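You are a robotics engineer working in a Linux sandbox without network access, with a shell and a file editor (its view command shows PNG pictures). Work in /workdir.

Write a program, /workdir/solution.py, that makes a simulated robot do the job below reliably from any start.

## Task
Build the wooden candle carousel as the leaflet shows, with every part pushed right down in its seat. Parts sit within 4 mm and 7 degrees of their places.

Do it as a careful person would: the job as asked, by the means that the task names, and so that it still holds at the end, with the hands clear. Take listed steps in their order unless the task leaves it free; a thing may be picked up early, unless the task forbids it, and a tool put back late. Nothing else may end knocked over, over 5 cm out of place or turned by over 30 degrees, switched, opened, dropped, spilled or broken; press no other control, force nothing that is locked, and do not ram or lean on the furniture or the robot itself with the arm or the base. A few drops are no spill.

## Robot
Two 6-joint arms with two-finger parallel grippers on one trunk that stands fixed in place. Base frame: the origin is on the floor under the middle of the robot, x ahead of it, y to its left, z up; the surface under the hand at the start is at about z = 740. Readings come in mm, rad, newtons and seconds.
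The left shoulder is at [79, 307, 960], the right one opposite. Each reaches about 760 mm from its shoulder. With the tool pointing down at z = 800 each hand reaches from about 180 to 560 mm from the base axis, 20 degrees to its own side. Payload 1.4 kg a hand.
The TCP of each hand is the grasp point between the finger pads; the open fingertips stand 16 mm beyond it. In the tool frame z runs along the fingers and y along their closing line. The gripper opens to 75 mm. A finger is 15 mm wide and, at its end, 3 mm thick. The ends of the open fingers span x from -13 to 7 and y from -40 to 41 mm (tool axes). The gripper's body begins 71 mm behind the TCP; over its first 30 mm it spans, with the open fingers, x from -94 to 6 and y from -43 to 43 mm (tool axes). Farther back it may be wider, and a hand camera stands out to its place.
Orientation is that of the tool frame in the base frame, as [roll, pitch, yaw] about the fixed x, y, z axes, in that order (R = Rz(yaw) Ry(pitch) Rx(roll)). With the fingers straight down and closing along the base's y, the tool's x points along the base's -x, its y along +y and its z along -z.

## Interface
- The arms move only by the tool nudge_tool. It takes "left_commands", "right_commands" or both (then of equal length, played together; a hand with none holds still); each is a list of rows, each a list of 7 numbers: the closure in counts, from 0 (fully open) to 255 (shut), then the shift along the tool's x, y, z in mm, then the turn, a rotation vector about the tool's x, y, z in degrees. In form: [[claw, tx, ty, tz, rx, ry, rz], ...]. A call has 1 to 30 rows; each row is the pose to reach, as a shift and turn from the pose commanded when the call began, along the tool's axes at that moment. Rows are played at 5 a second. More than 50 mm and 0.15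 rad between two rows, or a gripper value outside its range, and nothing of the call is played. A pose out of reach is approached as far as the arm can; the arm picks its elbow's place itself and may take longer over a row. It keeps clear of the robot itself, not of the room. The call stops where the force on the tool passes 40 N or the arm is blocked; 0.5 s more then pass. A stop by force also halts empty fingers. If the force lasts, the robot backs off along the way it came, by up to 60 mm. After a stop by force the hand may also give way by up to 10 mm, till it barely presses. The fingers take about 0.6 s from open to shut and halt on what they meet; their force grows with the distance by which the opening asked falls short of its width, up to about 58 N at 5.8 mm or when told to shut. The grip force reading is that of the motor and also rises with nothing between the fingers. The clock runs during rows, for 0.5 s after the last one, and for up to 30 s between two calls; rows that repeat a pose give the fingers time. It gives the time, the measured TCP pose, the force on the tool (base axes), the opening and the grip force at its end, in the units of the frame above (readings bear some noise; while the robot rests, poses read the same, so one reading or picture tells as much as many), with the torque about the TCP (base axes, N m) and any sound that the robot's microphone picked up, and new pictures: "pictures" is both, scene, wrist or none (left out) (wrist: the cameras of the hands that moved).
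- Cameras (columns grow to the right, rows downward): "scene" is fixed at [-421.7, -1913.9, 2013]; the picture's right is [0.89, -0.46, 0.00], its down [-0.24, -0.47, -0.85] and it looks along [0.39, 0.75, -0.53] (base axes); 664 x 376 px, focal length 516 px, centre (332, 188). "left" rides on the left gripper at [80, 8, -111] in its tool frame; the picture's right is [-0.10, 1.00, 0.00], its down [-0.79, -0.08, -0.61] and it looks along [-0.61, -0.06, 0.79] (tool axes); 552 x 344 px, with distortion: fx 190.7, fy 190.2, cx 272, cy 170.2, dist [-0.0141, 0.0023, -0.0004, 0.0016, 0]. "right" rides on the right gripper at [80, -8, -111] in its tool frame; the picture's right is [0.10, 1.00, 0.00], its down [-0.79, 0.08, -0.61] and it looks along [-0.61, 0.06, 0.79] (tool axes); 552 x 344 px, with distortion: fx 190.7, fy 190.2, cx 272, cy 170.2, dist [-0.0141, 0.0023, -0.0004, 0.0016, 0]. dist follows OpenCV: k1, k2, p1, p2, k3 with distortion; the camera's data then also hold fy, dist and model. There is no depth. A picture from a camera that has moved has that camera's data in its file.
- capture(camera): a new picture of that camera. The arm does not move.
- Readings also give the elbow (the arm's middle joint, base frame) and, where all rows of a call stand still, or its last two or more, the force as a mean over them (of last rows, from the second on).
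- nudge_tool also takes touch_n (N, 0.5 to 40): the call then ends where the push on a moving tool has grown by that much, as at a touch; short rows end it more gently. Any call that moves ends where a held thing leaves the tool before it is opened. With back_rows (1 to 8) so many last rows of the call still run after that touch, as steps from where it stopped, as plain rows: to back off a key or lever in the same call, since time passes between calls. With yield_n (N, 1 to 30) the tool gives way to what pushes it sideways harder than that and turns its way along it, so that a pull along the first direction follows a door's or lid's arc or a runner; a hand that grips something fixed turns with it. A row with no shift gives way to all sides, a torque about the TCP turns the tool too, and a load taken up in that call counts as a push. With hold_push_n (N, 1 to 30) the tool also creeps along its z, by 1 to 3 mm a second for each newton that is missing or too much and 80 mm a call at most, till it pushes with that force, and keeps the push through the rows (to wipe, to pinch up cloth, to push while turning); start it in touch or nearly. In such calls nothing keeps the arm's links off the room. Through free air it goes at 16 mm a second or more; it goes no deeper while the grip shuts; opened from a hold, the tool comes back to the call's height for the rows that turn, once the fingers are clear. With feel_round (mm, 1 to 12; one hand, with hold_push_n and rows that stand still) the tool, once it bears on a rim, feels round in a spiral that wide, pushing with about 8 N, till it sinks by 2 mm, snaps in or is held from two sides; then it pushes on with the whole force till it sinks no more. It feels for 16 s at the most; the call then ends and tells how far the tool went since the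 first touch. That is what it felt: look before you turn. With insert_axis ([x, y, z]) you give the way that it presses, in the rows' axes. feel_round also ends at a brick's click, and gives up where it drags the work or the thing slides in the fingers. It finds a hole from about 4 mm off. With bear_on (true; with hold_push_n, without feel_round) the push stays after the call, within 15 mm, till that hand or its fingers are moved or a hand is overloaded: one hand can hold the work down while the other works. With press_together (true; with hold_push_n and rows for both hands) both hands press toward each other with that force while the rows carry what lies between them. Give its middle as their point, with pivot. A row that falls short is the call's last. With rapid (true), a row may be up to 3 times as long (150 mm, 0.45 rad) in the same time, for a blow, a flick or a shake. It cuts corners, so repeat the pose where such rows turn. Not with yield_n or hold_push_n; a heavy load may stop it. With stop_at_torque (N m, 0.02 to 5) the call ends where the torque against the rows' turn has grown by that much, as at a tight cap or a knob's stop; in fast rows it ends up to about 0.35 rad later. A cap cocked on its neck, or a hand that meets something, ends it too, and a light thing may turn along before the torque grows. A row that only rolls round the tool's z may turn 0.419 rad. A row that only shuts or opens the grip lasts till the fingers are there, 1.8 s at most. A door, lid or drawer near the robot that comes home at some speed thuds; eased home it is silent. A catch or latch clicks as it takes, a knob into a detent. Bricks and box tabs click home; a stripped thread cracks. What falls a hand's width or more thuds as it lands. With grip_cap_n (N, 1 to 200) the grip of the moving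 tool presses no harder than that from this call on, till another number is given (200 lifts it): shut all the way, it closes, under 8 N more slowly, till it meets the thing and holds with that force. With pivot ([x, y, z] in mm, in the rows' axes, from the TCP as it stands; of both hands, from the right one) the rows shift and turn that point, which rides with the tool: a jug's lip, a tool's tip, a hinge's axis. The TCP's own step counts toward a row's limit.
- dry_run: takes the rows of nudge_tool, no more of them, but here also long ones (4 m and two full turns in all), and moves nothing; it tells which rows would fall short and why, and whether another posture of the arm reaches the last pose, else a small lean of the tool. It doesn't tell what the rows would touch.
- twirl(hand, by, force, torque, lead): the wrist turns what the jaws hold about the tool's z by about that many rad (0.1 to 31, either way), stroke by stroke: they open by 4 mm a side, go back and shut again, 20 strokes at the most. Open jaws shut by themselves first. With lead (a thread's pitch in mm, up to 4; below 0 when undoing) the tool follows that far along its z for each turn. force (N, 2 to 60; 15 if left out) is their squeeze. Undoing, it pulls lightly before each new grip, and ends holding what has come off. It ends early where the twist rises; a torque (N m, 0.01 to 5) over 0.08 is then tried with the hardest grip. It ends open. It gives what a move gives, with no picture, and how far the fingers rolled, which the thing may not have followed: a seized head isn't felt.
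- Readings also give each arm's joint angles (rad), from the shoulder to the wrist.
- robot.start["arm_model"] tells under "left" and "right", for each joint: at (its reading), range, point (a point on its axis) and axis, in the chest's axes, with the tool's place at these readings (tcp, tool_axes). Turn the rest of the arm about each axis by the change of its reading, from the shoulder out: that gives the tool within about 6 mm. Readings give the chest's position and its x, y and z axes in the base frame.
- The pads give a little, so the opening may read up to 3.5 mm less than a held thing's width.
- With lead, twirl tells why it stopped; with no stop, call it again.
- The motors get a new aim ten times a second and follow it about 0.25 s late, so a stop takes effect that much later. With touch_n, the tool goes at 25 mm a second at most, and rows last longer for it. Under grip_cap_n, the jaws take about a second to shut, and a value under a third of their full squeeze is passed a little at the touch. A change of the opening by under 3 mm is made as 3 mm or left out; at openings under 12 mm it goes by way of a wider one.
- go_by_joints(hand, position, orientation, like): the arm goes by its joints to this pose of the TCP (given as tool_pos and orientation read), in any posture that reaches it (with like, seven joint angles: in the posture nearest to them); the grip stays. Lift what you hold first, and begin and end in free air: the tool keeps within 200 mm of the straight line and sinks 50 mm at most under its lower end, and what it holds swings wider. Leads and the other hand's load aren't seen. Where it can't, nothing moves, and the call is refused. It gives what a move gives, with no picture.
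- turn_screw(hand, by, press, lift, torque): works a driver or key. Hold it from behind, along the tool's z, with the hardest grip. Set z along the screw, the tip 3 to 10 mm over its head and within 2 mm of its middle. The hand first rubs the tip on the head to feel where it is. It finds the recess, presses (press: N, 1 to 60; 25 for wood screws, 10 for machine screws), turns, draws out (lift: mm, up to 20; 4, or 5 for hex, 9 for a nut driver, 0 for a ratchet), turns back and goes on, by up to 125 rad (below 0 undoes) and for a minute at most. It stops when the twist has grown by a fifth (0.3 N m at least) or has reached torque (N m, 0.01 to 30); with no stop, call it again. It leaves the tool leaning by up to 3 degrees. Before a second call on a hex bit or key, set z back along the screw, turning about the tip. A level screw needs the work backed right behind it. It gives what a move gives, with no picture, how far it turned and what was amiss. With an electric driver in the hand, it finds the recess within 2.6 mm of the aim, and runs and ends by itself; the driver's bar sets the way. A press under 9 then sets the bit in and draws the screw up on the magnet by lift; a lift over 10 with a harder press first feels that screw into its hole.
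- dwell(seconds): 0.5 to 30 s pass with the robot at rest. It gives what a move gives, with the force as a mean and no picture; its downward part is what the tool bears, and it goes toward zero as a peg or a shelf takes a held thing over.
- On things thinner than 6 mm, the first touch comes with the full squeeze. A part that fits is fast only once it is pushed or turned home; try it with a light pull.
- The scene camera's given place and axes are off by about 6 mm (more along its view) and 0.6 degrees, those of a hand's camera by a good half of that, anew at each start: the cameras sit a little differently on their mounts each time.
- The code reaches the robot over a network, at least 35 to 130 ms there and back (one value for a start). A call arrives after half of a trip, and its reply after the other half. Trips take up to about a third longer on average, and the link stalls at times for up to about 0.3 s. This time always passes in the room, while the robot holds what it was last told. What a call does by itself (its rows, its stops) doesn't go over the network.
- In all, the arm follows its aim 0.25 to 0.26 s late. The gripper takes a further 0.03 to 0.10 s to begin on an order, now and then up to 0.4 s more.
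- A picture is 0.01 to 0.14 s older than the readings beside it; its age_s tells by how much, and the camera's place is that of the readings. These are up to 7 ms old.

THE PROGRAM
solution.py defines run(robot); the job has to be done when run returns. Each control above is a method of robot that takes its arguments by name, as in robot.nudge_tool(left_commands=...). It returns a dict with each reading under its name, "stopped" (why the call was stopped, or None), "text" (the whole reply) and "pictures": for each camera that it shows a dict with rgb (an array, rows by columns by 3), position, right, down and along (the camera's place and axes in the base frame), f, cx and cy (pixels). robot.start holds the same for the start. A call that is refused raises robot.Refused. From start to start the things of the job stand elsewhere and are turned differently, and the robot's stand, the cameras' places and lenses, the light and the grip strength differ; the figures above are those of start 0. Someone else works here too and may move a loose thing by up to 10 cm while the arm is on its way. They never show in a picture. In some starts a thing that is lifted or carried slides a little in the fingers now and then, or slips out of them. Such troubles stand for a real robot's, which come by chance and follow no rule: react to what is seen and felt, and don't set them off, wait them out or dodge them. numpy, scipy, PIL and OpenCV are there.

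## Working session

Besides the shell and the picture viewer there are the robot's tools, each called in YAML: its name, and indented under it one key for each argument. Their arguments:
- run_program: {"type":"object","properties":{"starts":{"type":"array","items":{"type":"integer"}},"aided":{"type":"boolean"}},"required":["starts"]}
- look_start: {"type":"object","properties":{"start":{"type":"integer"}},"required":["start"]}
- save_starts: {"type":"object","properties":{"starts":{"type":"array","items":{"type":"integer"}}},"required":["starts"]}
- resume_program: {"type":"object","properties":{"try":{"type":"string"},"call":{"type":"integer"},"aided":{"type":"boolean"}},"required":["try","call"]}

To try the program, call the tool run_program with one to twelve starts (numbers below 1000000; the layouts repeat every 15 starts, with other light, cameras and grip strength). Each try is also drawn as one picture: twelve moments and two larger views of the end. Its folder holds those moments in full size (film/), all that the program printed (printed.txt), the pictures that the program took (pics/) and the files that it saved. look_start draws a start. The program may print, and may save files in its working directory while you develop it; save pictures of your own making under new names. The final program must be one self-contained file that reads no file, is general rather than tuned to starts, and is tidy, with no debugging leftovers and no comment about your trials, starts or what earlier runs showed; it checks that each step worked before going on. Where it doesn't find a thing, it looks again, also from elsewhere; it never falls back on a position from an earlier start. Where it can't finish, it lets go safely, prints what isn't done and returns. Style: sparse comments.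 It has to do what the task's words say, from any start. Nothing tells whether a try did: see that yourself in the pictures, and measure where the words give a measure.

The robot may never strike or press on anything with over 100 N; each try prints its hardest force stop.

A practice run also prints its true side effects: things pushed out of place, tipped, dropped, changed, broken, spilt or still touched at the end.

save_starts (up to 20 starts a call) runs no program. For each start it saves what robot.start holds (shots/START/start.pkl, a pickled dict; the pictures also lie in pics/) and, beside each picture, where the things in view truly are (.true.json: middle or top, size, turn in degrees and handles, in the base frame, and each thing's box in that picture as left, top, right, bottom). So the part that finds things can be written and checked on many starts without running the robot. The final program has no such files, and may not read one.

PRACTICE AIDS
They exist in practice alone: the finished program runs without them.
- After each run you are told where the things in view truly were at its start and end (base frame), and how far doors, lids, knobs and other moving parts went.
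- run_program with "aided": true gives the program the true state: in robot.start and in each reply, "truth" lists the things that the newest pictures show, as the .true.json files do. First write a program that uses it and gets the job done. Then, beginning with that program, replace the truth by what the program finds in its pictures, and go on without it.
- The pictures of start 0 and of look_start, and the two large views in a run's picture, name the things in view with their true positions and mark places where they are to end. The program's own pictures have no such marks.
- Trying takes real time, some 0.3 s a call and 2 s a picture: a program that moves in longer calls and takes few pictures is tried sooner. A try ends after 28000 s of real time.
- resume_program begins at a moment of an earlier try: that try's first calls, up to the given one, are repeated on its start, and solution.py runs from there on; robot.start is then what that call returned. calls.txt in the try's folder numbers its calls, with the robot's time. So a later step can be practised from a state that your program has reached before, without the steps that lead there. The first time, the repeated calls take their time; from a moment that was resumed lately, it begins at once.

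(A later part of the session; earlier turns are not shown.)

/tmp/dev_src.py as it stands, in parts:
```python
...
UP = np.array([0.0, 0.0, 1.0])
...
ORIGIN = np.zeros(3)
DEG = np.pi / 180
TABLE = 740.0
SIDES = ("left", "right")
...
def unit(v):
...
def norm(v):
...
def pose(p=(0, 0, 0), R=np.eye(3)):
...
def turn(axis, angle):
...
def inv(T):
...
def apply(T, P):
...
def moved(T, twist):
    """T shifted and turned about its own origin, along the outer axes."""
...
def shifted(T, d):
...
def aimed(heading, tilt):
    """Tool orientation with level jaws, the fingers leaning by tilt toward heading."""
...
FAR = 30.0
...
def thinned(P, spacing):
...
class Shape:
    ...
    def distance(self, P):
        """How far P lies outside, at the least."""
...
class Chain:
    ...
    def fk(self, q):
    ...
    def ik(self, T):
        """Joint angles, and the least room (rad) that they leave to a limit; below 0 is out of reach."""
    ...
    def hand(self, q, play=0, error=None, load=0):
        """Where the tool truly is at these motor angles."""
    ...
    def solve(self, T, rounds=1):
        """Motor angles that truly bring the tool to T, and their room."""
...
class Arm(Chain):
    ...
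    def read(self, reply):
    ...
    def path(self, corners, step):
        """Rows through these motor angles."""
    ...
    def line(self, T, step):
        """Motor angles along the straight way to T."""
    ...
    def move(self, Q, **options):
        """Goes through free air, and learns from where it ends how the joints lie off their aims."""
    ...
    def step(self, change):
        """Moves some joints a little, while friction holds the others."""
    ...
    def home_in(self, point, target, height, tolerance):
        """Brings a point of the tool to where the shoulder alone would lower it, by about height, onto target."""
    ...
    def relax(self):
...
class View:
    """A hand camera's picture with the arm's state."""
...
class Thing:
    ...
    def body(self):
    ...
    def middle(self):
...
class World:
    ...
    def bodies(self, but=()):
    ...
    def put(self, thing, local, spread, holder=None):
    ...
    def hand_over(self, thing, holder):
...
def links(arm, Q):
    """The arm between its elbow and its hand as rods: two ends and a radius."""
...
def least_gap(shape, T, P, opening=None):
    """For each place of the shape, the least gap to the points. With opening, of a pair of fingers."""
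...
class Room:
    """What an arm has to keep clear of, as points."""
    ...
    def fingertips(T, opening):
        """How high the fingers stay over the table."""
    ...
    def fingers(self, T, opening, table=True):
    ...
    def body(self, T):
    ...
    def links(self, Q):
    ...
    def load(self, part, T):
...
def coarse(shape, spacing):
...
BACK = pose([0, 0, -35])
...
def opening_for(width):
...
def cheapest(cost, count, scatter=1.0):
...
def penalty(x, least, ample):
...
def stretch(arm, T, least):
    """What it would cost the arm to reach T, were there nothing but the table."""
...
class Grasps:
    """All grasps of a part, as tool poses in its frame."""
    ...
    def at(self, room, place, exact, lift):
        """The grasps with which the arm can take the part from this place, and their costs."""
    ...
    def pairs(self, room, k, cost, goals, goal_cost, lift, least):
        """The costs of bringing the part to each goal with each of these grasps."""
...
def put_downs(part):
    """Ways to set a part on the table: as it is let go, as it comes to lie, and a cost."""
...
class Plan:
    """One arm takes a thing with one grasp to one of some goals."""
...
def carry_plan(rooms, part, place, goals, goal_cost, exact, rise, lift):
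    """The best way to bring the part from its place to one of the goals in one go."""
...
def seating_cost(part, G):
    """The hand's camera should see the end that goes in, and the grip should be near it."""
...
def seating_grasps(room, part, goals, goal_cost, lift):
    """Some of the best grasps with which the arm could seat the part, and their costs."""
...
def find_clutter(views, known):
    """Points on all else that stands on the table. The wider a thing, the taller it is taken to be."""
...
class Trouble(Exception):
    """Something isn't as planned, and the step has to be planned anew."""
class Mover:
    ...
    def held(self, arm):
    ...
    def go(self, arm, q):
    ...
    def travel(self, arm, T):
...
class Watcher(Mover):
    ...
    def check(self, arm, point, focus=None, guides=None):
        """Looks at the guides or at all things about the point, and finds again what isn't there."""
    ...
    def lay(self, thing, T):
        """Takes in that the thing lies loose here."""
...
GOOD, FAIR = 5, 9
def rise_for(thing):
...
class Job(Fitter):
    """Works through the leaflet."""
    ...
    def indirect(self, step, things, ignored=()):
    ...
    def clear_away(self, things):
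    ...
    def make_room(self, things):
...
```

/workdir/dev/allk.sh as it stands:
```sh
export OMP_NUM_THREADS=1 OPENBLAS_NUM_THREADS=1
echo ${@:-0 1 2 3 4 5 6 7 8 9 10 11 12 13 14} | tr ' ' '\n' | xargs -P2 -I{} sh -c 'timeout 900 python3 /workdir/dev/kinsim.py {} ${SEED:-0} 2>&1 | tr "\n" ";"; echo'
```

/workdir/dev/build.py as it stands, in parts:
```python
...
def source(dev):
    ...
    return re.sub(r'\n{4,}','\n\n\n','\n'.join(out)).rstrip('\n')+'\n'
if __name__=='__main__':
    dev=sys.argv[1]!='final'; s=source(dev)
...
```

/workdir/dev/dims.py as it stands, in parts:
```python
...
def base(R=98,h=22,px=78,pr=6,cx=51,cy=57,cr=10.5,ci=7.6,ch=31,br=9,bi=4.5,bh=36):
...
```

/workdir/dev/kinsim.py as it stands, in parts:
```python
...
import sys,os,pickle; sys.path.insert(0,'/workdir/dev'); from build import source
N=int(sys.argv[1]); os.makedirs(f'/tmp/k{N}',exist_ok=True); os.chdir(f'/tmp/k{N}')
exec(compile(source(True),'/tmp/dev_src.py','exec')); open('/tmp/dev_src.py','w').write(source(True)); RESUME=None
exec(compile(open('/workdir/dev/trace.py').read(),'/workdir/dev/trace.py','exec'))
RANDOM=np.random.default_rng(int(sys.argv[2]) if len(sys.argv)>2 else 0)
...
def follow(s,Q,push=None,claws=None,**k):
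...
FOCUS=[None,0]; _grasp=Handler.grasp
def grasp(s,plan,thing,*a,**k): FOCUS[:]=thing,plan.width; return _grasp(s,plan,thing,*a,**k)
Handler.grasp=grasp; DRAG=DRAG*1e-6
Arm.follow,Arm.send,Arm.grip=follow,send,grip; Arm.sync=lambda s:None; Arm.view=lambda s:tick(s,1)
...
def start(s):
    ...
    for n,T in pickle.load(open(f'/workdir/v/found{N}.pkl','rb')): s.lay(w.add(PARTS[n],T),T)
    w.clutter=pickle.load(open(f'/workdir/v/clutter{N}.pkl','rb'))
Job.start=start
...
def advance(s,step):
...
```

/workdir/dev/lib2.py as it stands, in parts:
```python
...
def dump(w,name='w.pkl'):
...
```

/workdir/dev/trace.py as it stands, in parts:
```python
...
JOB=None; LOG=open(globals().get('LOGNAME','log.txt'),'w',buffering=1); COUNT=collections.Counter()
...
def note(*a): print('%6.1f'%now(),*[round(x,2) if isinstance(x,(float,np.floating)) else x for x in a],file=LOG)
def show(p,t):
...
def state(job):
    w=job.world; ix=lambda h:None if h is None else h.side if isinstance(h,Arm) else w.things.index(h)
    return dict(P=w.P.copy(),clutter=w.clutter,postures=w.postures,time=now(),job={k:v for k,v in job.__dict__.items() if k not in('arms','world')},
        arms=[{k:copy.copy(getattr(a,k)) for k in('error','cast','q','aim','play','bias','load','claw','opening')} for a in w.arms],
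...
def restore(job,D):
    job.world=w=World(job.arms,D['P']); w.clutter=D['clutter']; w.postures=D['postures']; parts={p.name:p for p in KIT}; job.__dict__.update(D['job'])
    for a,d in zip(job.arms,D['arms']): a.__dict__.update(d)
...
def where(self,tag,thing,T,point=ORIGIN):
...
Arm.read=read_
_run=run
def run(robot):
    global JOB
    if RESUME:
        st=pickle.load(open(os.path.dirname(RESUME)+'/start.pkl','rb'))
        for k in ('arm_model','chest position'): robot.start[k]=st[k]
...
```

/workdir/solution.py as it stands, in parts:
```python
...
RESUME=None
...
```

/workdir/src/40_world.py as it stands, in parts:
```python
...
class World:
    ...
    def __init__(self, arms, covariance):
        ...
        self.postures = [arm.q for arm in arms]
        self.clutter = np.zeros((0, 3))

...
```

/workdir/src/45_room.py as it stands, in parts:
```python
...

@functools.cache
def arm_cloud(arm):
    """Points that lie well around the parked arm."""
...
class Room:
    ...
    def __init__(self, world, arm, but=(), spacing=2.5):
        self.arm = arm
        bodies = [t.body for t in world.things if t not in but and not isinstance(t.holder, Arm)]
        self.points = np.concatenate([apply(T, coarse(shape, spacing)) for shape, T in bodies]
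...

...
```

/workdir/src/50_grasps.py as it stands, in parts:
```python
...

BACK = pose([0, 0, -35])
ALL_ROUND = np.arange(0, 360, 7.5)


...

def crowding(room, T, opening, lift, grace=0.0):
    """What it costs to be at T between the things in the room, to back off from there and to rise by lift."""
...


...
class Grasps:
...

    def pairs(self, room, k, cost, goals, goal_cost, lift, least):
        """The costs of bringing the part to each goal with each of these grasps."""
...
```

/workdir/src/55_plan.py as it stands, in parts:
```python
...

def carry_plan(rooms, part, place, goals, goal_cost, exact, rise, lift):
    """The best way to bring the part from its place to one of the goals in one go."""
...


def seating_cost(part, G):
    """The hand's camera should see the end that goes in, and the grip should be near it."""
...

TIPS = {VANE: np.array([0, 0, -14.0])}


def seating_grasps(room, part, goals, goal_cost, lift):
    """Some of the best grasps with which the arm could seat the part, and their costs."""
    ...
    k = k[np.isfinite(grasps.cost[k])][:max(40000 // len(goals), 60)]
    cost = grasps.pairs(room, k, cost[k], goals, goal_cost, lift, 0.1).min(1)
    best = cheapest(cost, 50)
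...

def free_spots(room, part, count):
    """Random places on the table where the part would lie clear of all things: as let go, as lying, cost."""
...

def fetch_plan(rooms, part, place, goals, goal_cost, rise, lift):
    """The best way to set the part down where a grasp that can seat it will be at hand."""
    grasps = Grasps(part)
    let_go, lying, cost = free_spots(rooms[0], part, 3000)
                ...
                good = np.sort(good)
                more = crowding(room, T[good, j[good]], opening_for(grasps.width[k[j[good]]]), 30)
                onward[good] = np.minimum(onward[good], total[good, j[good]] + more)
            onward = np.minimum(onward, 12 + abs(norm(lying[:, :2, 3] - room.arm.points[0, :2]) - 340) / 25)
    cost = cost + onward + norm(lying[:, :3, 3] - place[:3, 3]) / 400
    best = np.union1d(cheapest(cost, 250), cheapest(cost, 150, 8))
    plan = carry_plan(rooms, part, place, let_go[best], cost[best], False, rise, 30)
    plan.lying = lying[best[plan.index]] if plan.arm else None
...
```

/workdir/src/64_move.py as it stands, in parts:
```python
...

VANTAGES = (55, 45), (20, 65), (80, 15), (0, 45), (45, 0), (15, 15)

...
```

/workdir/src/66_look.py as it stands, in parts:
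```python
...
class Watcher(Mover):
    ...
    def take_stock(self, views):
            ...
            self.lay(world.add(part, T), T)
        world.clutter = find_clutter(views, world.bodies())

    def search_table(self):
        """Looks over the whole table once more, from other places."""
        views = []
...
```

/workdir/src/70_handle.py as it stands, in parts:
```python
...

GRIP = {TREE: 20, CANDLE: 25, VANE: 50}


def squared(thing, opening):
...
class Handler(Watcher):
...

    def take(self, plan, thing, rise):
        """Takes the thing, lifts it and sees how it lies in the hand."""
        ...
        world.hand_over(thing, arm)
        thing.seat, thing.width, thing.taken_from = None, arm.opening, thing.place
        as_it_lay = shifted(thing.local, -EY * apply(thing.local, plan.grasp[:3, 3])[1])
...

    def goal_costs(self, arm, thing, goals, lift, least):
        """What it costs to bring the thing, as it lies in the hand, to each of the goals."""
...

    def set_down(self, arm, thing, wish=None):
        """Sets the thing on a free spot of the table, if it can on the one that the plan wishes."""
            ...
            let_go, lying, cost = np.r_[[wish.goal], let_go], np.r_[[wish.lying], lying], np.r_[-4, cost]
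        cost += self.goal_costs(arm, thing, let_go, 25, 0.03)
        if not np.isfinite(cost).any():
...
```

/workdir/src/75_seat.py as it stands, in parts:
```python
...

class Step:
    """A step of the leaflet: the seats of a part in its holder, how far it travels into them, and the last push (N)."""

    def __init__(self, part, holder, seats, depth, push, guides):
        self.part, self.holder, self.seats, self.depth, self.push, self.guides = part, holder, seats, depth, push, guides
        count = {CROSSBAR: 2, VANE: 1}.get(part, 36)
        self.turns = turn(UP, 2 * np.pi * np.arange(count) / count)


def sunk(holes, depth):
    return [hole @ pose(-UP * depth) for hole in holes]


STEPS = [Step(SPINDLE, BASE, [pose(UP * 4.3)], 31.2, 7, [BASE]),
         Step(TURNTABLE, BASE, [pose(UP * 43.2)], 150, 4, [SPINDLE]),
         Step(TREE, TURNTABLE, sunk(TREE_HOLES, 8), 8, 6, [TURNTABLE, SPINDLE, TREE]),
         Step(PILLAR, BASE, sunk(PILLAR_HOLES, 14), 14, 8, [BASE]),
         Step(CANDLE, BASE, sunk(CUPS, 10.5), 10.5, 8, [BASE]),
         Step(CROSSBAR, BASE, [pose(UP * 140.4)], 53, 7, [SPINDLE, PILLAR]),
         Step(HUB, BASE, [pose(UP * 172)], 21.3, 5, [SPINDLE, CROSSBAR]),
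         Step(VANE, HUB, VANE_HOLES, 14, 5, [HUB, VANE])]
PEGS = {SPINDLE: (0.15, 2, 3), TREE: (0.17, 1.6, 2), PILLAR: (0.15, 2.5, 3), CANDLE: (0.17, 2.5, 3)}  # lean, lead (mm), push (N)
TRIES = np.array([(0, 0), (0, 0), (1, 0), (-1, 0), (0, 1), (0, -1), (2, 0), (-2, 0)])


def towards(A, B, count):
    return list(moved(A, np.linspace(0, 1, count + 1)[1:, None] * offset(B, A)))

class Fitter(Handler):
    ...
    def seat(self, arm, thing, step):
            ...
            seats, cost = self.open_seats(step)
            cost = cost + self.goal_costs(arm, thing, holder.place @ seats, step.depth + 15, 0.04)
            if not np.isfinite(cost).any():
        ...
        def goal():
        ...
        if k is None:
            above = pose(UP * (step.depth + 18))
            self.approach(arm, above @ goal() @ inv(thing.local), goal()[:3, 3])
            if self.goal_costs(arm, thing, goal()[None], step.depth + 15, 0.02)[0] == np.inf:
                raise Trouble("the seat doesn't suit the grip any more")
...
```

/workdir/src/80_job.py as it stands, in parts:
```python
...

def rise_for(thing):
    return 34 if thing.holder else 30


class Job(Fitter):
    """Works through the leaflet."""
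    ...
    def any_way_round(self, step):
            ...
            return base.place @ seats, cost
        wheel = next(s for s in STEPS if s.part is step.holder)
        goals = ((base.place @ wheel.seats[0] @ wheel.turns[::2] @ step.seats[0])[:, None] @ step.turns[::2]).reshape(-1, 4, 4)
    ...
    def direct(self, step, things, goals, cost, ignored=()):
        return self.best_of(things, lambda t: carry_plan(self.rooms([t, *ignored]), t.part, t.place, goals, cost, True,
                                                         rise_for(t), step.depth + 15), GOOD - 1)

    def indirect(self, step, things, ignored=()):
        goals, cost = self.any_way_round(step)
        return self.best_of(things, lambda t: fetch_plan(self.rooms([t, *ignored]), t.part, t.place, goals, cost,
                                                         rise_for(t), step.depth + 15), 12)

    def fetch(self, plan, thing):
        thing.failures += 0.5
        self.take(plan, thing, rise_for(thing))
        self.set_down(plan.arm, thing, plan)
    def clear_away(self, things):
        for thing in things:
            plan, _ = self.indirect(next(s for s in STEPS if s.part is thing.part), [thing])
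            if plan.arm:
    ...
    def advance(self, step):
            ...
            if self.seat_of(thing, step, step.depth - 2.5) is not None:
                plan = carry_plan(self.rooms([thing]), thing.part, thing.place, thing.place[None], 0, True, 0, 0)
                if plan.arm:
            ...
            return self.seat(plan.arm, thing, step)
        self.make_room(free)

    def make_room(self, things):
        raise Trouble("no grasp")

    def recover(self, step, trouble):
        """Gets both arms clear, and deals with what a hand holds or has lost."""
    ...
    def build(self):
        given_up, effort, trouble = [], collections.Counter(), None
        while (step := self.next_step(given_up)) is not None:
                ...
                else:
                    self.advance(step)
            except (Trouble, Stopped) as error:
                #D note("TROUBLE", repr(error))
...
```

View /workdir/v/a.png

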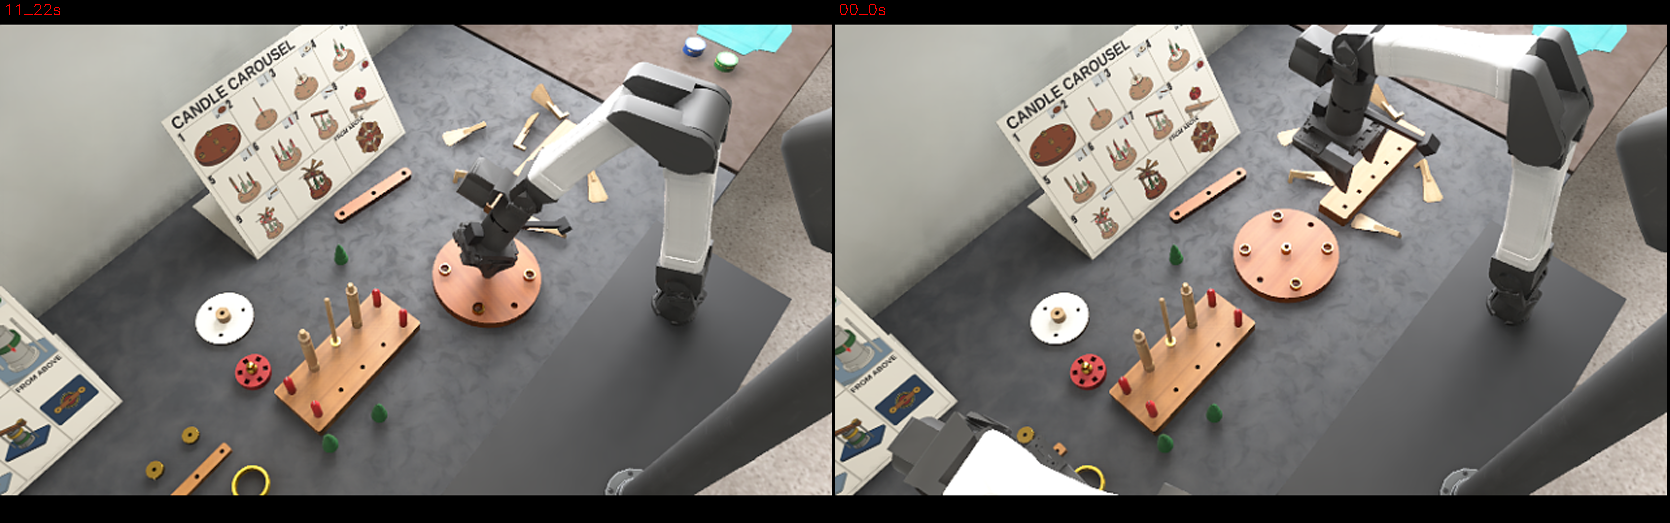

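```bash
cd /workdir; cat /tmp/allk.txt | tail -n +10; cp -r src /tmp/src_bak1; python3 - <<'E'
import re
def sub(f,a,b,n=1):
    s=open('src/'+f).read(); assert s.count(a)>=1,(f,a); open('src/'+f,'w').write(s.replace(a,b) if n==0 else s.replace(a,b,n))
open('dev/ed.py','w').write('''def sub(f,a,b,n=1):
    import glob
    f=glob.glob('/workdir/src/'+f+'*')[0]; s=open(f).read(); assert s.count(a)>=1,(f,a); assert n==0 or s.count(a)==n,(f,a,s.count(a)); open(f,'w').write(s.replace(a,b))
def cut(f,a,b,new):
    import glob
    f=glob.glob('/workdir/src/'+f+'*')[0]; s=open(f).read(); assert s.count(a)==1,(f,a,s.count(a)); i=s.index(a); j=s.index(b,i+len(a)) if b else len(s); open(f,'w').write(s[:i]+new+s[j:])
''')
exec(open('dev/ed.py').read())
# steps move to the kit
s=open('src/75_seat.py').read(); i=s.index('class Step:'); j=s.index('TRIES =')
open('src/75_seat.py','w').write(s[:i]+s[j:])
open('src/15_parts.py','a').write('''

class Step:
    """A step of the leaflet: the seats of a part in its holder, how far it travels into them, and the last push (N)."""

    def __init__(self, part, holder, seats, depth, push, guides):
        self.part, self.holder, self.seats, self.depth, self.push, self.guides = part, holder, seats, depth, push, guides
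        count = {CROSSBAR: 2, VANE: 1}.get(part, 36)
        self.turns, self.lift = turn(UP, 2 * np.pi * np.arange(count) / count), depth + 16


def sunk(holes, depth):
    return [hole @ pose(-UP * depth) for hole in holes]


STEPS = [Step(SPINDLE, BASE, [pose(UP * 4.3)], 31.2, 7, [BASE]),
         Step(TURNTABLE, BASE, [pose(UP * 43.2)], 150, 4, [SPINDLE]),
         Step(TREE, TURNTABLE, sunk(TREE_HOLES, 8), 8, 6, [TURNTABLE, SPINDLE, TREE]),
         Step(PILLAR, BASE, sunk(PILLAR_HOLES, 14), 14, 8, [BASE]),
         Step(CANDLE, BASE, sunk(CUPS, 10.5), 10.5, 8, [BASE]),
         Step(CROSSBAR, BASE, [pose(UP * 140.4)], 53, 7, [SPINDLE, PILLAR]),
         Step(HUB, BASE, [pose(UP * 172)], 21.3, 5, [SPINDLE, CROSSBAR]),
         Step(VANE, HUB, VANE_HOLES, 14, 5, [HUB, VANE])]
STEP_OF = {step.part: step for step in STEPS}
PEGS = {SPINDLE: (0.15, 2, 3), TREE: (0.17, 1.6, 2), PILLAR: (0.15, 2.5, 3), CANDLE: (0.17, 2.5, 3)}  # lean, lead (mm), push (N)
TIPS = {VANE: np.array([0, 0, -14.0])}
''')
sub('55','TIPS = {VANE: np.array([0, 0, -14.0])}\n\n\n','')
cut('50','def crowding(','@functools.cache\nclass Grasps','''def tightness(room, T, opening, grace):
    q, slack = room.arm.solve(T)
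    cost = penalty(room.fingers(T, opening, False), 1 - grace, 6) + penalty(np.minimum(room.body(T), room.links(q)), 5 - grace, 20)
    return np.where(slack < 0.025 - 0.01 * grace, np.inf, cost)


def crowding(room, T, opening, lift, grace=0.0):
    """What it costs to be at T between the things in the room, to back off from there and to rise by lift."""
    cost = np.where(room.fingertips(T, opening) < 1 - grace, np.inf, 0)
    for poses in (T, T @ BACK, shifted(T, UP * lift)):
        k = np.isfinite(cost)
        cost[k] = np.maximum(cost[k], tightness(room, poses[k], opening[k], grace))
    return cost


def arrival(room, step, goals, grasps, width, grace=0.0):
    """What it costs to bring a part to the goals: to seat it if a step is given, else to set it down."""
    T = goals @ grasps
    cost = crowding(room, T, opening_for(width), step.lift if step else 30, grace)
    k = np.isfinite(cost)
    if step and step.part in PEGS and k.any():
        lean = np.c_[np.zeros((k.sum(), 3)), np.cross(UP, unit(T[k, :3, 1] * [1, 1, 0])) * PEGS[step.part][0]]
        leaning = [moved(shifted(goals[k], UP * step.depth), s * lean) @ inv(goals[k]) @ T[k] for s in (1, -1)]
        cost[k] = np.maximum(cost[k], np.minimum(*(tightness(room, L, width[k], grace) for L in leaning)))
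    return cost


''')
cut('50','    def pairs(',None,'''    def pairs(self, room, k, cost, goals, goal_cost, step):
        """The costs of bringing the part to each goal with each of these grasps."""
        rough = cost[:, None] + goal_cost + stretch(room.arm, goals @ self.poses[k, None], 0.1 if step else 0.04)
        total, tried = np.full(rough.shape, np.inf), cheapest(rough.ravel(), 4000, 1.2)
        for some in np.split(tried, range(800, len(tried), 800)):
            i, j = np.divmod(some[np.argsort(some % len(goals))], len(goals))
            total[i, j] = rough[i, j] + arrival(room, step, goals[j], self.poses[k[i]], self.width[k[i]])
            if np.isfinite(total).sum() > 60:
                break
        return total
''')
cut('55','def carry_plan(','def seating_cost','''def carry_plan(rooms, thing, goals, goal_cost, step=None):
    """The best way to bring the thing to one of the goals in one go."""
    grasps, best = Grasps(thing.part), Plan()
    for room in rooms:
        if not (norm(goals[:, :2, 3] - room.arm.points[0, :2]) < 760).any():
            continue
        k, cost = grasps.at(room, thing.place, bool(step), RISE)
        cost = cost + (seating_cost(thing.part, grasps.poses[k]) if step else 0)
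        some = cheapest(cost, max(40000 // len(goals), 60), 1.5)
        total = grasps.pairs(room, k[some], cost[some], goals, goal_cost, step)
        if total.size and total.min() < best.cost:
            i, j = np.unravel_index(total.argmin(), total.shape)
            best = Plan(room.arm, grasps, k[some[i]], goals[j], j, total.min())
    return best


''')
sub('55','def seating_grasps(room, part, goals, goal_cost, lift)','def seating_grasps(room, part, goals, goal_cost)')
sub('55','goal_cost, lift, 0.1).min(1)','goal_cost, STEP_OF[part]).min(1)')
sub('55','seating_grasps(room, part, goals, goal_cost, lift)','seating_grasps(room, part, goals, goal_cost)')
sub('55','def fetch_plan(rooms, part, place, goals, goal_cost, rise, lift):\n    """The best way to set the part down where a grasp that can seat it will be at hand."""\n    grasps = Grasps(part)',
 'def fetch_plan(rooms, thing, goals, goal_cost):\n    """The best way to set the thing down where a grasp that can seat it will be at hand."""\n    part, grasps = thing.part, Grasps(thing.part)')
sub('55','opening_for(grasps.width[k[j[good]]]), 30)','opening_for(grasps.width[k[j[good]]]), RISE)')
sub('55','norm(lying[:, :3, 3] - place[:3, 3])','norm(lying[:, :3, 3] - thing.middle)')
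sub('55','carry_plan(rooms, part, place, let_go[best], cost[best], False, rise, 30)','carry_plan(rooms, thing, let_go[best], cost[best])')
sub('50','BACK = pose([0, 0, -35])\n','BACK = pose([0, 0, -35])\nRISE = 32\n')
cut('55','def free_spots(','def fetch_plan','''def floor_plan(room):
    """Points over which nothing should be put."""
    return thinned(room.points[room.points[:, 2] < TABLE + 130] * [1, 1, 0], 5) + UP * (TABLE + 8)


def free_spots(room, part, count):
    """Random places on the table where the part would lie clear of all things: as let go, as lying, cost."""
    ways = put_downs(part)
    way = RANDOM.integers(len(ways), size=count)
    spot = pose(np.c_[RANDOM.uniform(250, 620, count), np.sort(RANDOM.uniform(*room.span, count)), np.zeros(count)])
    spot = spot @ turn(UP, RANDOM.uniform(0, 2 * np.pi, count))
    let_go, lying, cost = (np.array(c)[way] for c in zip(*ways))
    roll = turn(UP, RANDOM.uniform(0, 2 * np.pi, count) * (not part.turns))
    let_go, lying = spot @ let_go @ roll, spot @ lying @ roll
    cost = cost + penalty(least_gap(part, lying, floor_plan(room)), 12, FAR)
    cost += penalty(room.clutter.query(apply(lying, part.middle))[0] - part.radius, 25, 60)
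    k = np.isfinite(cost)
    return let_go[k], lying[k], cost[k]


''')
sub('45','        self.arm = arm\n','        self.arm, self.span, self.clutter = arm, world.span, cKDTree(world.clutter)\n')
sub('40','self.clutter = np.zeros((0, 3))','self.clutter, self.span = np.zeros((0, 3)), (-300, 300)')
sub('66','        world.clutter = find_clutter(views, world.bodies())\n','''        world.clutter = find_clutter(views, world.bodies())
        across = [t.middle[1] for t in world.things] + list(world.span)
        world.span = max(min(across), -620), min(max(across), 620)
''')
sub('64','(45, 0), (15, 15)','(45, 0), (15, 15), (0, 0)')
cut('70','    def goal_costs(','    def set_down','''    def goal_costs(self, arm, thing, goals, step=None, least=0.035):
        """What it costs to bring the thing, as it lies in the hand, to each of the goals."""
        cost = stretch(arm, goals @ inv(thing.local), least)
        k = np.nonzero(np.isfinite(cost))[0]
        cost[k] += arrival(Room(self.world, arm), step, goals[k], inv(thing.local), np.full(len(k), thing.width), 1)
        return cost

''')
sub('70','self.goal_costs(arm, thing, let_go, 25, 0.03)','self.goal_costs(arm, thing, let_go)')
sub('70','thing.seat, thing.width, thing.taken_from = None, arm.opening, thing.place','thing.seat, thing.width = None, arm.opening')
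sub('70','def take(self, plan, thing, rise):','def take(self, plan, thing, rise=RISE):')
sub('75','holder.place @ seats, step.depth + 15, 0.04)','holder.place @ seats, step)')
sub('75','above = pose(UP * (step.depth + 18))','above = pose(UP * step.lift)')
sub('75','goal()[None], step.depth + 15, 0.02)','goal()[None], step, 0.02)')
sub('80','''def rise_for(thing):
    return 34 if thing.holder else 30


''','')
sub('80','''lambda t: carry_plan(self.rooms([t, *ignored]), t.part, t.place, goals, cost, True,
                                                         rise_for(t), step.depth + 15), GOOD - 1)''','''lambda t: carry_plan(self.rooms([t, *ignored]), t, goals, cost, step), GOOD - 1)''')
sub('80','''lambda t: fetch_plan(self.rooms([t, *ignored]), t.part, t.place, goals, cost,
                                                         rise_for(t), step.depth + 15), 12)''','''lambda t: fetch_plan(self.rooms([t, *ignored]), t, goals, cost), 12)''')
sub('80','self.take(plan, thing, rise_for(thing))','self.take(plan, thing)',2)
sub('80','self.indirect(next(s for s in STEPS if s.part is thing.part), [thing])','self.indirect(STEP_OF[thing.part], [thing])')
sub('80','wheel = next(s for s in STEPS if s.part is step.holder)','wheel = STEP_OF[step.holder]')
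sub('80','carry_plan(self.rooms([thing]), thing.part, thing.place, thing.place[None], 0, True, 0, 0)','carry_plan(self.rooms([thing]), thing, thing.place[None], 0)')
open('src/70_handle.py','a').write('''
    def strain(self, P):
        """How hard it is for each arm to work at these places."""
        return np.array([(np.maximum(norm(P[..., :2] - arm.points[0, :2]) - 430, 0) / 85) ** 2 for arm in self.arms])

    def draw_near(self, base):
        """Slides the bare base by its bearing to where both arms can work on it well."""
        rooms, start, n = self.rooms([base]), base.place[:3, 3], 4000
        ends = np.c_[RANDOM.uniform(325, 520, n), RANDOM.uniform(-250, 250, n), np.full(n, start[2])]
        bends = start + (ends - start) * RANDOM.uniform(0, 1, (n, 1)) + RANDOM.normal(0, 40, (n, 3)) * [1, 1, 0]
        tracks = np.concatenate([np.linspace(0 * ends + start, bends, 12), np.linspace(bends, ends, 12)])
        gaps = cKDTree(floor_plan(rooms[0])).query(tracks)[0] - BASE.radius
        cost = self.strain(ends).sum(0) + penalty(gaps[-1], 12, 50) + norm(np.diff(tracks, axis=0)).sum(0) / 300
        cost += penalty(gaps.min(0) - min(gaps[0, 0], 12), -2, 0) + np.where(tracks[..., 0].min(0) < 300, np.inf, 0)
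        k = cheapest(np.where(cost < self.strain(start).sum() - 0.3, cost, np.inf), 20, 0)
        plan = carry_plan(rooms, base, shifted(base.place, ends[k] - start), cost[k] * 3) if len(k) else Plan()
        #D note("base", show(plan, base), cost[k[:1]], self.strain(start))
        if not plan.arm:
            return
        arm, k = plan.arm, k[plan.index]
        self.grasp(plan, base, 45)
        self.world.hand_over(base, arm)
        base.width, grip = arm.opening, shifted(arm.place, -start)
        try:
            for corner in (start + UP * 8, bends[k] + UP * 8, ends[k] + UP * 8, ends[k]):
                arm.move(arm.line(shifted(grip, corner), 10))
        finally:
            self.lay(base, pose([*base.place[:2, 3], start[2]]) @ turn(UP, np.arctan2(*base.place[1::-1, 0])))
            self.let_go(arm, opening_for(plan.width))
        self.check(arm, base.middle, base)

    def drag_plan(self, thing):
        """The best way to draw a low thing to a handier place with a fingertip: cost, arm, tool pose, tip and shift."""
        part, place, n = thing.part, thing.place, 3000
        P = apply(place, coarse(part, 2.5))
        gaps = part.distance(apply(inv(place), P[:, None] + [(3.5, 0, -1.2), (-3.5, 0, -1.2), (0, 3.5, -1.2), (0, -3.5, -1.2), (0, 0, 4)]))
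        P = P[(gaps[:, :4].max(1) < 0) & (gaps[:, 4] > 3.3) & (P[:, 2] < TABLE + 22)]
        best = np.inf, None
        if not len(P):
            return best
        P, rooms = P[RANDOM.integers(len(P), size=n)], self.rooms([thing])
        shifts = turn(UP, np.sort(RANDOM.uniform(0, 2 * np.pi, n)))[:, :3, 0] * RANDOM.uniform(30, 140, (n, 1))
        gaps = np.array([least_gap(part, shifted(place, shifts * t), floor_plan(rooms[0])) for t in np.linspace(0, 1, 7)])
        hardship = [self.strain(thing.middle + shifts * t).min(0) + (FAR - gaps[-t]) / 10 for t in (0, 1)]
        cost = hardship[1] + abs(np.cross(P - thing.middle, unit(shifts))[:, 2]) / 15 + norm(shifts) / 100
        cost[(hardship[1] > hardship[0] - 0.5) | (gaps[1:].min(0) < np.minimum(gaps[0] - 1, 5))] = np.inf
        cost[(thing.middle + shifts)[:, 0] < 260] = np.inf
        for room, full in zip(rooms, self.rooms()):
            k = np.repeat(cheapest(cost, 300), 20)
            heading = np.arctan2(*(thing.middle - room.arm.points[0])[1::-1]) + RANDOM.normal(0, 0.4, len(k))
            T = aimed(heading, RANDOM.uniform(0.2, 1.05, len(k))) @ turn(UP, RANDOM.uniform(-2, 2, len(k)))
            tips = SHUT_TIPS[(T[:, 2, :3] @ SHUT_TIPS.T).argmin(1)]
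            T = shifted(T @ pose(-tips), P[k])
            total = cost[k] + stretch(room.arm, T, 0.08) + stretch(room.arm, shifted(T, shifts[k]), 0.08)
            some = cheapest(total, 300)
            k, T, tips, total, shut = k[some], T[some], tips[some], total[some], np.zeros(len(some))
            total += tightness(full, shifted(T, UP * 8), shut, 0)
            total += np.max([crowding(room, shifted(T, shifts[k] * t), shut, 25) for t in (0, 0.33, 0.67, 1)], 0)
            if len(k) and total.min() < best[0]:
                j = total.argmin()
                best = total[j], room.arm, T[j], tips[j], shifts[k[j]]
        return best

    def drag(self, thing, arm, T, tip, shift):
        planned, above = thing.place, pose(UP * 25)
        #D note("drag", thing.part.name, arm.side, thing.middle, shift, "tilt", np.arccos(-T[2, 2]) / DEG)
        self.approach(arm, above @ T, thing.middle, thing, 0)
        self.travel(arm, above @ T)
        self.check(arm, thing.middle, thing)
        if norm(thing.middle - apply(planned, thing.part.middle)) > 12:
            raise Trouble("the thing has moved")
        T = shifted(T, apply(thing.place @ inv(planned) @ T, tip) - apply(T, tip))
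        arm.move(arm.line(shifted(T, UP * 5), 8))
        arm.home_in(tip, apply(T, tip), 4, 0.8)
        poses = shifted(T, np.r_[[UP * 2, ORIGIN], np.linspace(ORIGIN, shift, int(norm(shift) / 8) + 2), [shift]])
        forces = [ORIGIN, ORIGIN, -4 * UP] + [1.6 * unit(shift) - 4 * UP] * (len(poses) - 3)
        arm.follow(arm.solve(poses, 2)[0], (apply(poses, tip), forces))
        self.lay(thing, shifted(thing.place, (apply(arm.place, tip) - apply(T, tip)) * [1, 1, 0]))
        arm.relax()
        arm.move(arm.line(above @ arm.place, 10))
        self.check(arm, thing.middle, thing)
''')
sub('70','GRIP = {TREE: 20, CANDLE: 25, VANE: 50}\n','GRIP = {TREE: 20, CANDLE: 25, VANE: 50}\nSHUT_TIPS = np.array([(x, y, 16) for x in (-4, 5.5) for y in (-2, 2)])\n')
cut('80','    def make_room(','    def recover','''    def make_room(self, step, things):
        """Where no grasp suits, drags one of the things nearer or clears a neighbour away."""
        for thing in things:
            cost, *plan = self.drag_plan(thing)
            if cost < np.inf:
                return self.drag(thing, *plan)
        others = [t for t in self.world.things if t.seat is None and t.part in STEP_OF and t is not things[0]]
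        others = sorted(others, key=lambda t: norm(t.middle - things[0].middle))[:4]
        if not self.clear_away([t for t in others if self.indirect(step, things[:1], [t])[0].arm] or others[:2]):
            raise Trouble("no grasp")

''')
sub('80','self.make_room(free)','self.make_room(step, free)')
sub('80','''                else:
                    self.advance(step)''','''                elif step.part is SPINDLE and effort[stage] < 8 and not settled:
                    self.draw_near(*self.mounted(BASE))
                    settled = True
                else:
                    self.advance(step)''')
sub('80','given_up, effort, trouble = [], collections.Counter(), None','given_up, effort, trouble, settled = [], collections.Counter(), None, False')
E
sed -i "s/^    w.clutter=pickle.load(open(f'\/workdir\/v\/clutter{N}.pkl','rb'))/&; y=[t.middle[1] for t in w.things]+[-300,300]; w.span=max(min(y),-620),min(max(y),620)/" dev/kinsim.py
sed -i "s/return dict(P=w.P.copy(),/return dict(span=w.span,P=w.P.copy(),/; s/w.clutter=D\['clutter'\];/w.clutter=D['clutter']; w.span=D['span'];/" dev/trace.py
cat >> dev/kinsim.py <<'E'
E
python3 - <<'E'
s=open('/workdir/dev/kinsim.py').read()
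s=s.replace("Handler.grasp=grasp;","_drag=Handler.drag\ndef drag(s,thing,*a): FOCUS[:]=thing,0; return _drag(s,thing,*a)\nHandler.drag=drag; Handler.grasp=grasp;")
open('/workdir/dev/kinsim.py','w').write(s)
E
cat > dev/ks.sh <<'E'
for n in $@; do echo "== $n"; grep -v "at grasp\|width\|in hand\|## ck" /tmp/k$n/log.txt | cut -c8-150 | awk '/TROUBLE|!!/{k=substr($0,1,12) p; if(c[k]++<1){print p; print}} /^fetch|^  spun|^drag|^base|Error|File/{if(d[$0]++<1)print} !/TROUBLE|!!/{p=$0}' | head -${M:-14}; done
E
sh dev/allk.sh 6 7 2 1; sh dev/ks.sh 6 7 2 1
```

```text
Not done: 1 crossbar;Not done: 1 hub;Not done: 6 vane;12 t 710 cpu 74 {'spin': 1, 'turn': 2, 'tree': 6, 'pill': 2, 'cand': 4, 'cros': 5} trouble 18 tight 2;
/workdir/dev/trace.py:8: RuntimeWarning: invalid value encountered in arccos;  ti=lambda T:f'{np.arccos(-T[2,2])/DEG:.0f}';Not done: 1 candle;Not done: 1 crossbar;Not done: 1 hub;Not done: 6 vane;5 t 1700 cpu 387 {'spin': 1, 'turn': 1, 'tree': 4, 'pill': 2, 'cand': 26, 'cros': 20} trouble 0 tight 0;
7 t 1008 cpu 86 {'spin': 1, 'turn': 1, 'tree': 3, 'pill': 2, 'cand': 4, 'cros': 2, 'hub': 1, 'vane': 10} trouble 0 tight 0;
6 t 1018 cpu 99 {'spin': 1, 'turn': 2, 'tree': 6, 'pill': 2, 'cand': 4, 'cros': 1, 'hub': 1, 'vane': 10} trouble 3 tight 1;
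1 t 940 cpu 72 {'spin': 1, 'turn': 2, 'tree': 3, 'pill': 2, 'cand': 4, 'cros': 3, 'hub': 1, 'vane': 6} trouble 1 tight 0;
Not done: 1 vane;2 t 1021 cpu 191 {'spin': 1, 'turn': 1, 'tree': 6, 'pill': 2, 'cand': 4, 'cros': 1, 'hub': 2, 'vane': 20} trouble 13 tight 1;
== 6
base left c10.8 w18 at [ 0.  5. 39.] tilt 30->30 from [539.  32. 739.] to [484.  47. 739.] [3.4] [2.  3.2]
fetch left c8.9 w24 at [-6. -2. 27.] tilt 53->52 from [659. 254. 740.] to [389. 410. 740.]
grasp spindle left c0.2 w8 at [  1.  -1. 130.] tilt 23->23 from [484.  47. 744.] to [484.  47. 744.]
TROUBLE Trouble('no free way')
  spun 74 [ 0.   0.   0.   0.2  0.3 74.1]
grasp tree left c2.8 w15 at [-7.  2. 50.] tilt 53->53 from [628. 421. 740.] to [512.  65. 783.]
TROUBLE Trouble('no free way')
seat vane [504.6  45.7 925.5] 0.3
!! tight [ -0.9  26.6 150.2] ['seat', 'push_home', 'press']
seat vane [494.7  64.5 925.2] 0.7
TROUBLE Trouble('no free way')
fetch right c3.3 w19 at [ 9. -2. 10.] tilt 37->10 from [ 455. -441.  766.] to [ 405. -321.  754.]
fetch right c5.9 w3 at [76. -9.  2.] tilt 37->56 from [ 626. -377.  745.] to [ 394. -312.  754.]
  spun -71 [  0.    0.    0.    0.   -0.1 -70.3]
== 7
base right c8.0 w18 at [ 0. -2. 40.] tilt 7->7 from [ 441. -200.  740.] to [ 328. -181.  740.] [2.5] [5.4 0. ]
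fetch none
drag crossbar right [ 646.6 -208.7  746.7] [-130.6   15.4    0. ] tilt 34.96
fetch right c3.3 w21 at [ 9. -2. 10.] tilt 11->11 from [ 307. -372.  754.] to [ 265. -625.  754.]
fetch right c5.5 w13 at [ 19. -12.   6.] tilt 15->41 from [ 506. -504.  746.] to [ 501. -494.  755.]
fetch right c2.7 w15 at [22. -2.  9.] tilt 34->35 from [ 550. -349.  754.] to [ 646. -380.  754.]
fetch right c4.8 w16 at [ 16. -11.   7.] tilt 30->37 from [ 486. -638.  746.] to [ 544. -539.  755.]
== 2
base right c13.7 w18 at [ 0.  4. 39.] tilt 23->23 from [ 561. -108.  739.] to [ 491. -100.  739.] [4.3] [6.5 1.6]
grasp spindle right c0.2 w8 at [  1.  -1. 131.] tilt 15->15 from [ 491. -100.  743.] to [ 491. -100.  743.]
TROUBLE Trouble('no free way')
  spun -74 [  0.    0.    0.   -0.2  -0.3 -74.1]
grasp tree left c1.9 w15 at [-5.  0. 47.] tilt 60->60 from [465. 317. 740.] to [ 476. -130.  782.]
TROUBLE Trouble('no free way')
fetch left c3.2 w16 at [-1.  3. 36.] tilt 45->45 from [686. 128. 740.] to [351.  85. 740.]
fetch right c4.2 w16 at [ 21. -12.   7.] tilt 3->41 from [ 409. -430.  745.] to [ 374. -323.  755.]
fetch right c3.1 w18 at [11. -1. 10.] tilt 20->21 from [ 576. -476.  753.] to [ 371. -434.  754.]
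fetch right c3.3 w19 at [ 6. -6. 11.] tilt 28->28 from [ 634. -391.  754.] to [ 568. -453.  754.]
fetch none
fetch none
TROUBLE Trouble('no grasp')
set down vane [327.5  68.8 754.4] -2.3
== 1
base right c3.5 w18 at [ 0. -0. 40.] tilt 0->0 from [ 442. -125.  739.] to [ 332. -112.  739.] [1.] [2.8 0. ]
grasp turntable right c4.6 w24 at [-7.  7. 30.] tilt 57->57 from [595.  74. 740.] to [ 332. -112.  782.]
TROUBLE Unfit()
fetch none
drag crossbar right [ 635.7 -285.2  746.5] [-45.3  80.4   0. ] tilt 29.87
fetch right c8.6 w27 at [-34.   1.  19.] tilt 23->22 from [ 590. -205.  739.] to [279. 203. 740.]
```

```bash
cd /workdir; export OMP_NUM_THREADS=1 OPENBLAS_NUM_THREADS=1; python3 - <<'E'
s=open('/workdir/dev/trace.py').read()
s=s.replace("_run=run\n","""_way=Room.way
def way_(self,start,goal,opening,held,**k):
    t=time.process_time(); r=_way(self,start,goal,opening,held,**k)
    if r is None:
        Q=np.array([start,goal]); T=self.arm.hand(Q); note('NOWAY',self.arm.side,T[:,:3,3].ravel().round(),'f',self.fingers(T,opening),'b',self.body(T),'l',self.links(Q),'h',held and self.load(held.part,T@held.local),'slack',100*self.arm.ik(self.arm.fk(Q))[1])
        COUNT['noway']+=1; pickle.dump((state(JOB),self.arm.side,start,goal,opening),open('noway%d.pkl'%COUNT['noway'],'wb'))
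    return r
Room.way=way_
_run=run
""").replace("np.arccos(-T[2,2])/DEG:.0f","np.arccos(min(-T[2,2],1))/DEG:.0f")
open('/workdir/dev/trace.py','w').write(s)
E
sh dev/allk.sh 6 2; grep -h NOWAY /tmp/k[62]/log.txt;  grep -v "at grasp\|width\|in hand\|## ck" /tmp/k2/log.txt | tail -32 | cut -c1-150 | uniq -f1 | head -20
```

```text
6 t 1018 cpu 106 {'spin': 1, 'turn': 2, 'tree': 6, 'nowa': 3, 'pill': 2, 'cand': 4, 'cros': 1, 'hub': 1, 'vane': 10} trouble 3 tight 1;
Not done: 1 vane;2 t 1021 cpu 201 {'spin': 1, 'turn': 1, 'tree': 6, 'nowa': 2, 'pill': 2, 'cand': 4, 'cros': 1, 'hub': 2, 'vane': 20} trouble 13 tight 1;
 222.7 NOWAY right [ 476.  -99.  992.  481. -100.  908.] f [30.   9.6] b [30. 30.] l [302.1 265.1] h None slack [ 7.  32.9]
 245.6 NOWAY right [ 481. -100.  908.  289. -509. 1038.] f [ 9.6 30. ] b [30. 30.] l [265.2 319.7] h None slack [32.8 26.7]
 234.8 NOWAY left [ 449.   39. 1002.  469.   43.  906.] f [30.   9.6] b [30. 30.] l [248.9 196.6] h None slack [11.8 34.2]
 257.5 NOWAY left [469.  43. 906. 552. 442. 890.] f [ 8.2 30. ] b [30. 30.] l [196.5 203.4] h None slack [34.3 66.6]
 756.6 NOWAY right [ 663.  -25.  798.  480.   40. 1054.] f [30. 30.] b [12.1 30. ] l [215.  323.7] h [26.3 28.3] slack [10.7 22.2]
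1014.0 spun none
1014.0 fetch none
1014.0 TROUBLE Trouble('no grasp')
1014.0 direct none
1014.0 spun none
1014.0 fetch none
1014.0 TROUBLE Trouble('no grasp')
1014.0 direct none
1014.0 spun none
1014.0 fetch none
1014.0 TROUBLE Trouble('no grasp')
1014.0 direct none
1014.0 spun none
1014.0 fetch none
1014.0 TROUBLE Trouble('no grasp')
1014.0 direct none
1014.0 spun none
1014.0 fetch none
1014.0 TROUBLE Trouble('no grasp')
1014.0 direct none
```

```bash
cd /workdir; export OMP_NUM_THREADS=1 OPENBLAS_NUM_THREADS=1; cat > dev/ck.py <<'E'
# load(ckfile) -> Job with restored state and no robot
import sys,os,pickle; sys.path.insert(0,'/workdir/dev'); from build import source
open('/tmp/dev_src.py','w').write(source(True)); exec(compile(source(True),'/tmp/dev_src.py','exec')); RESUME=None; LOGNAME='/dev/stdout'
exec(compile(open('/workdir/dev/trace.py').read(),'/workdir/dev/trace.py','exec'))
class Fake:
    class Refused(Exception): pass
def load(f):
    global JOB
    Fake.start=pickle.load(open(os.path.dirname(f)+'/start.pkl','rb')); JOB=Job(Fake()); D=pickle.load(open(f,'rb')); v=None
    if isinstance(D,tuple):
        D,side,pic=D[:3]
        if D['clutter'] is None: D['clutter']=pickle.load(open(os.path.dirname(f)+'/ck001.pkl','rb'))['clutter']; D['P']=D['P'].astype(float)
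    restore(JOB,D)
    if os.path.basename(f)[0]=='v':
        a=JOB.arms[SIDES.index(side)]; pic['rgb']=cv2.imdecode(pic['rgb'],1); JOB.v=View(pic,a,a.q,a.play,a.opening); JOB.a=a
    return JOB
def topmap(job,s=1.0):
    w=job.world; im=np.zeros((int(620*s),int(1400*s),3),np.uint8)+40; px=lambda P:(np.c_[700-P[:,1],800-P[:,0]]*s).round().astype(np.int32)
    for P in w.clutter[np.argsort(w.clutter[:,2])]: cv2.circle(im,tuple(px(P[None])[0]),1,tuple(map(int,cv2.applyColorMap(np.uint8([[min(P[2]-740,255)]]),cv2.COLORMAP_JET)[0,0])),-1)
    for t in w.things:
        for h in t.part.hulls: cv2.polylines(im,[cv2.convexHull(px(apply(t.place,h)))],True,(255,255,255) if t.seat is None else (0,255,0),1)
    return im
if __name__=='__main__' and len(sys.argv)>1 and sys.argv[0].endswith('ck.py'):
    ims=[topmap(load(f),.6) for f in sys.argv[1:]]; ims+=[ims[0]*0]*(len(ims)%2)
    cv2.imwrite('/workdir/v/a.png',np.vstack([np.hstack(ims[i:i+2]) for i in range(0,len(ims),2)]))
E
python3 dev/ck.py $(ls /tmp/k2/ck*.pkl | tail -1) $(ls /tmp/k6/ck*.pkl | tail -1)
```

```text
Traceback (most recent call last):
  File "/workdir/dev/ck.py", line 24, in <module>
    ims=[topmap(load(f),.6) for f in sys.argv[1:]]; ims+=[ims[0]*0]*(len(ims)%2)
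                ~~~~^^^
  File "/workdir/dev/ck.py", line 13, in load
    restore(JOB,D)
    ~~~~~~~^^^^^^^
  File "/workdir/dev/trace.py", line 22, in restore
    job.world=w=World(job.arms,D['P']); w.clutter=D['clutter']; w.span=D['span']; w.postures=D['postures']; parts={p.name:p for p in KIT}; job.__dict__.update(D['job'])
                                                                       ~^^^^^^^^
KeyError: 'span'
```

View /workdir/v/a.png

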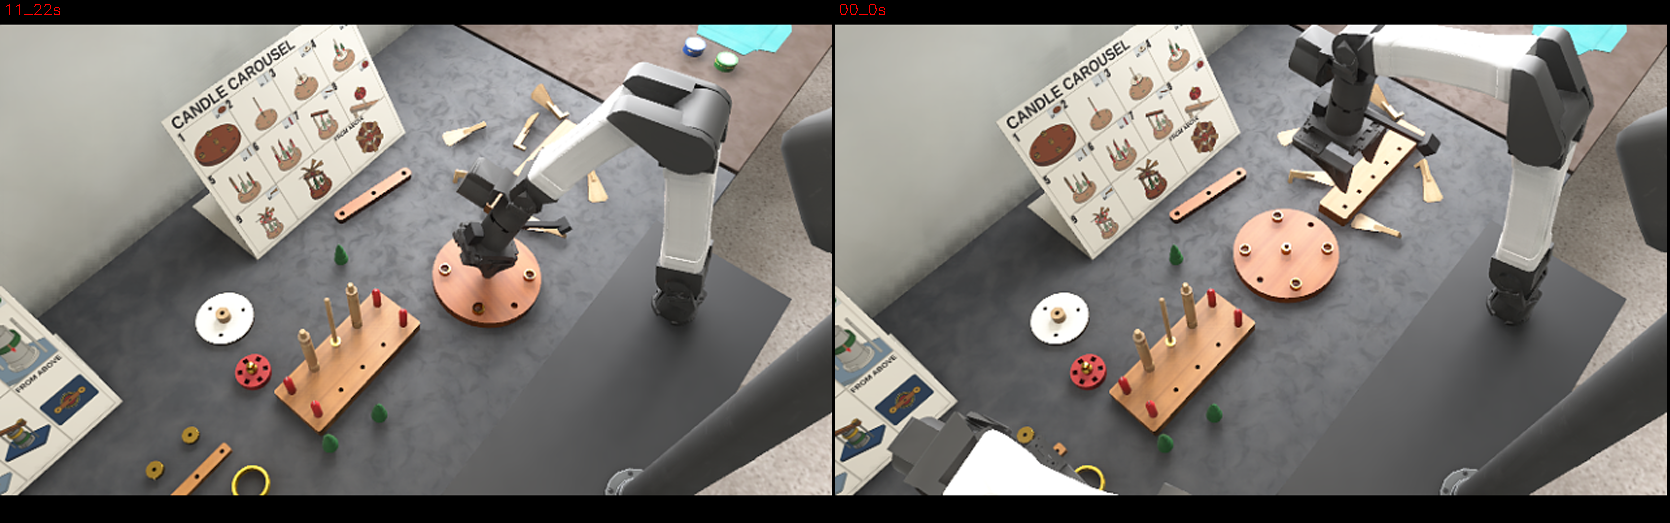

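```bash
cd /workdir; export OMP_NUM_THREADS=1 OPENBLAS_NUM_THREADS=1; sed -i "s/^N=int(sys.argv\[1\]); os.makedirs/N=int(sys.argv[1]); len(sys.argv)>3 or os.system(f'rm -rf \/tmp\/k{N}'); os.makedirs/" dev/kinsim.py; python3 dev/ck.py $(ls -t /tmp/k2/ck*.pkl | head -1) $(ls -t /tmp/k6/ck*.pkl | head -1)
```

```text
(no output)
```

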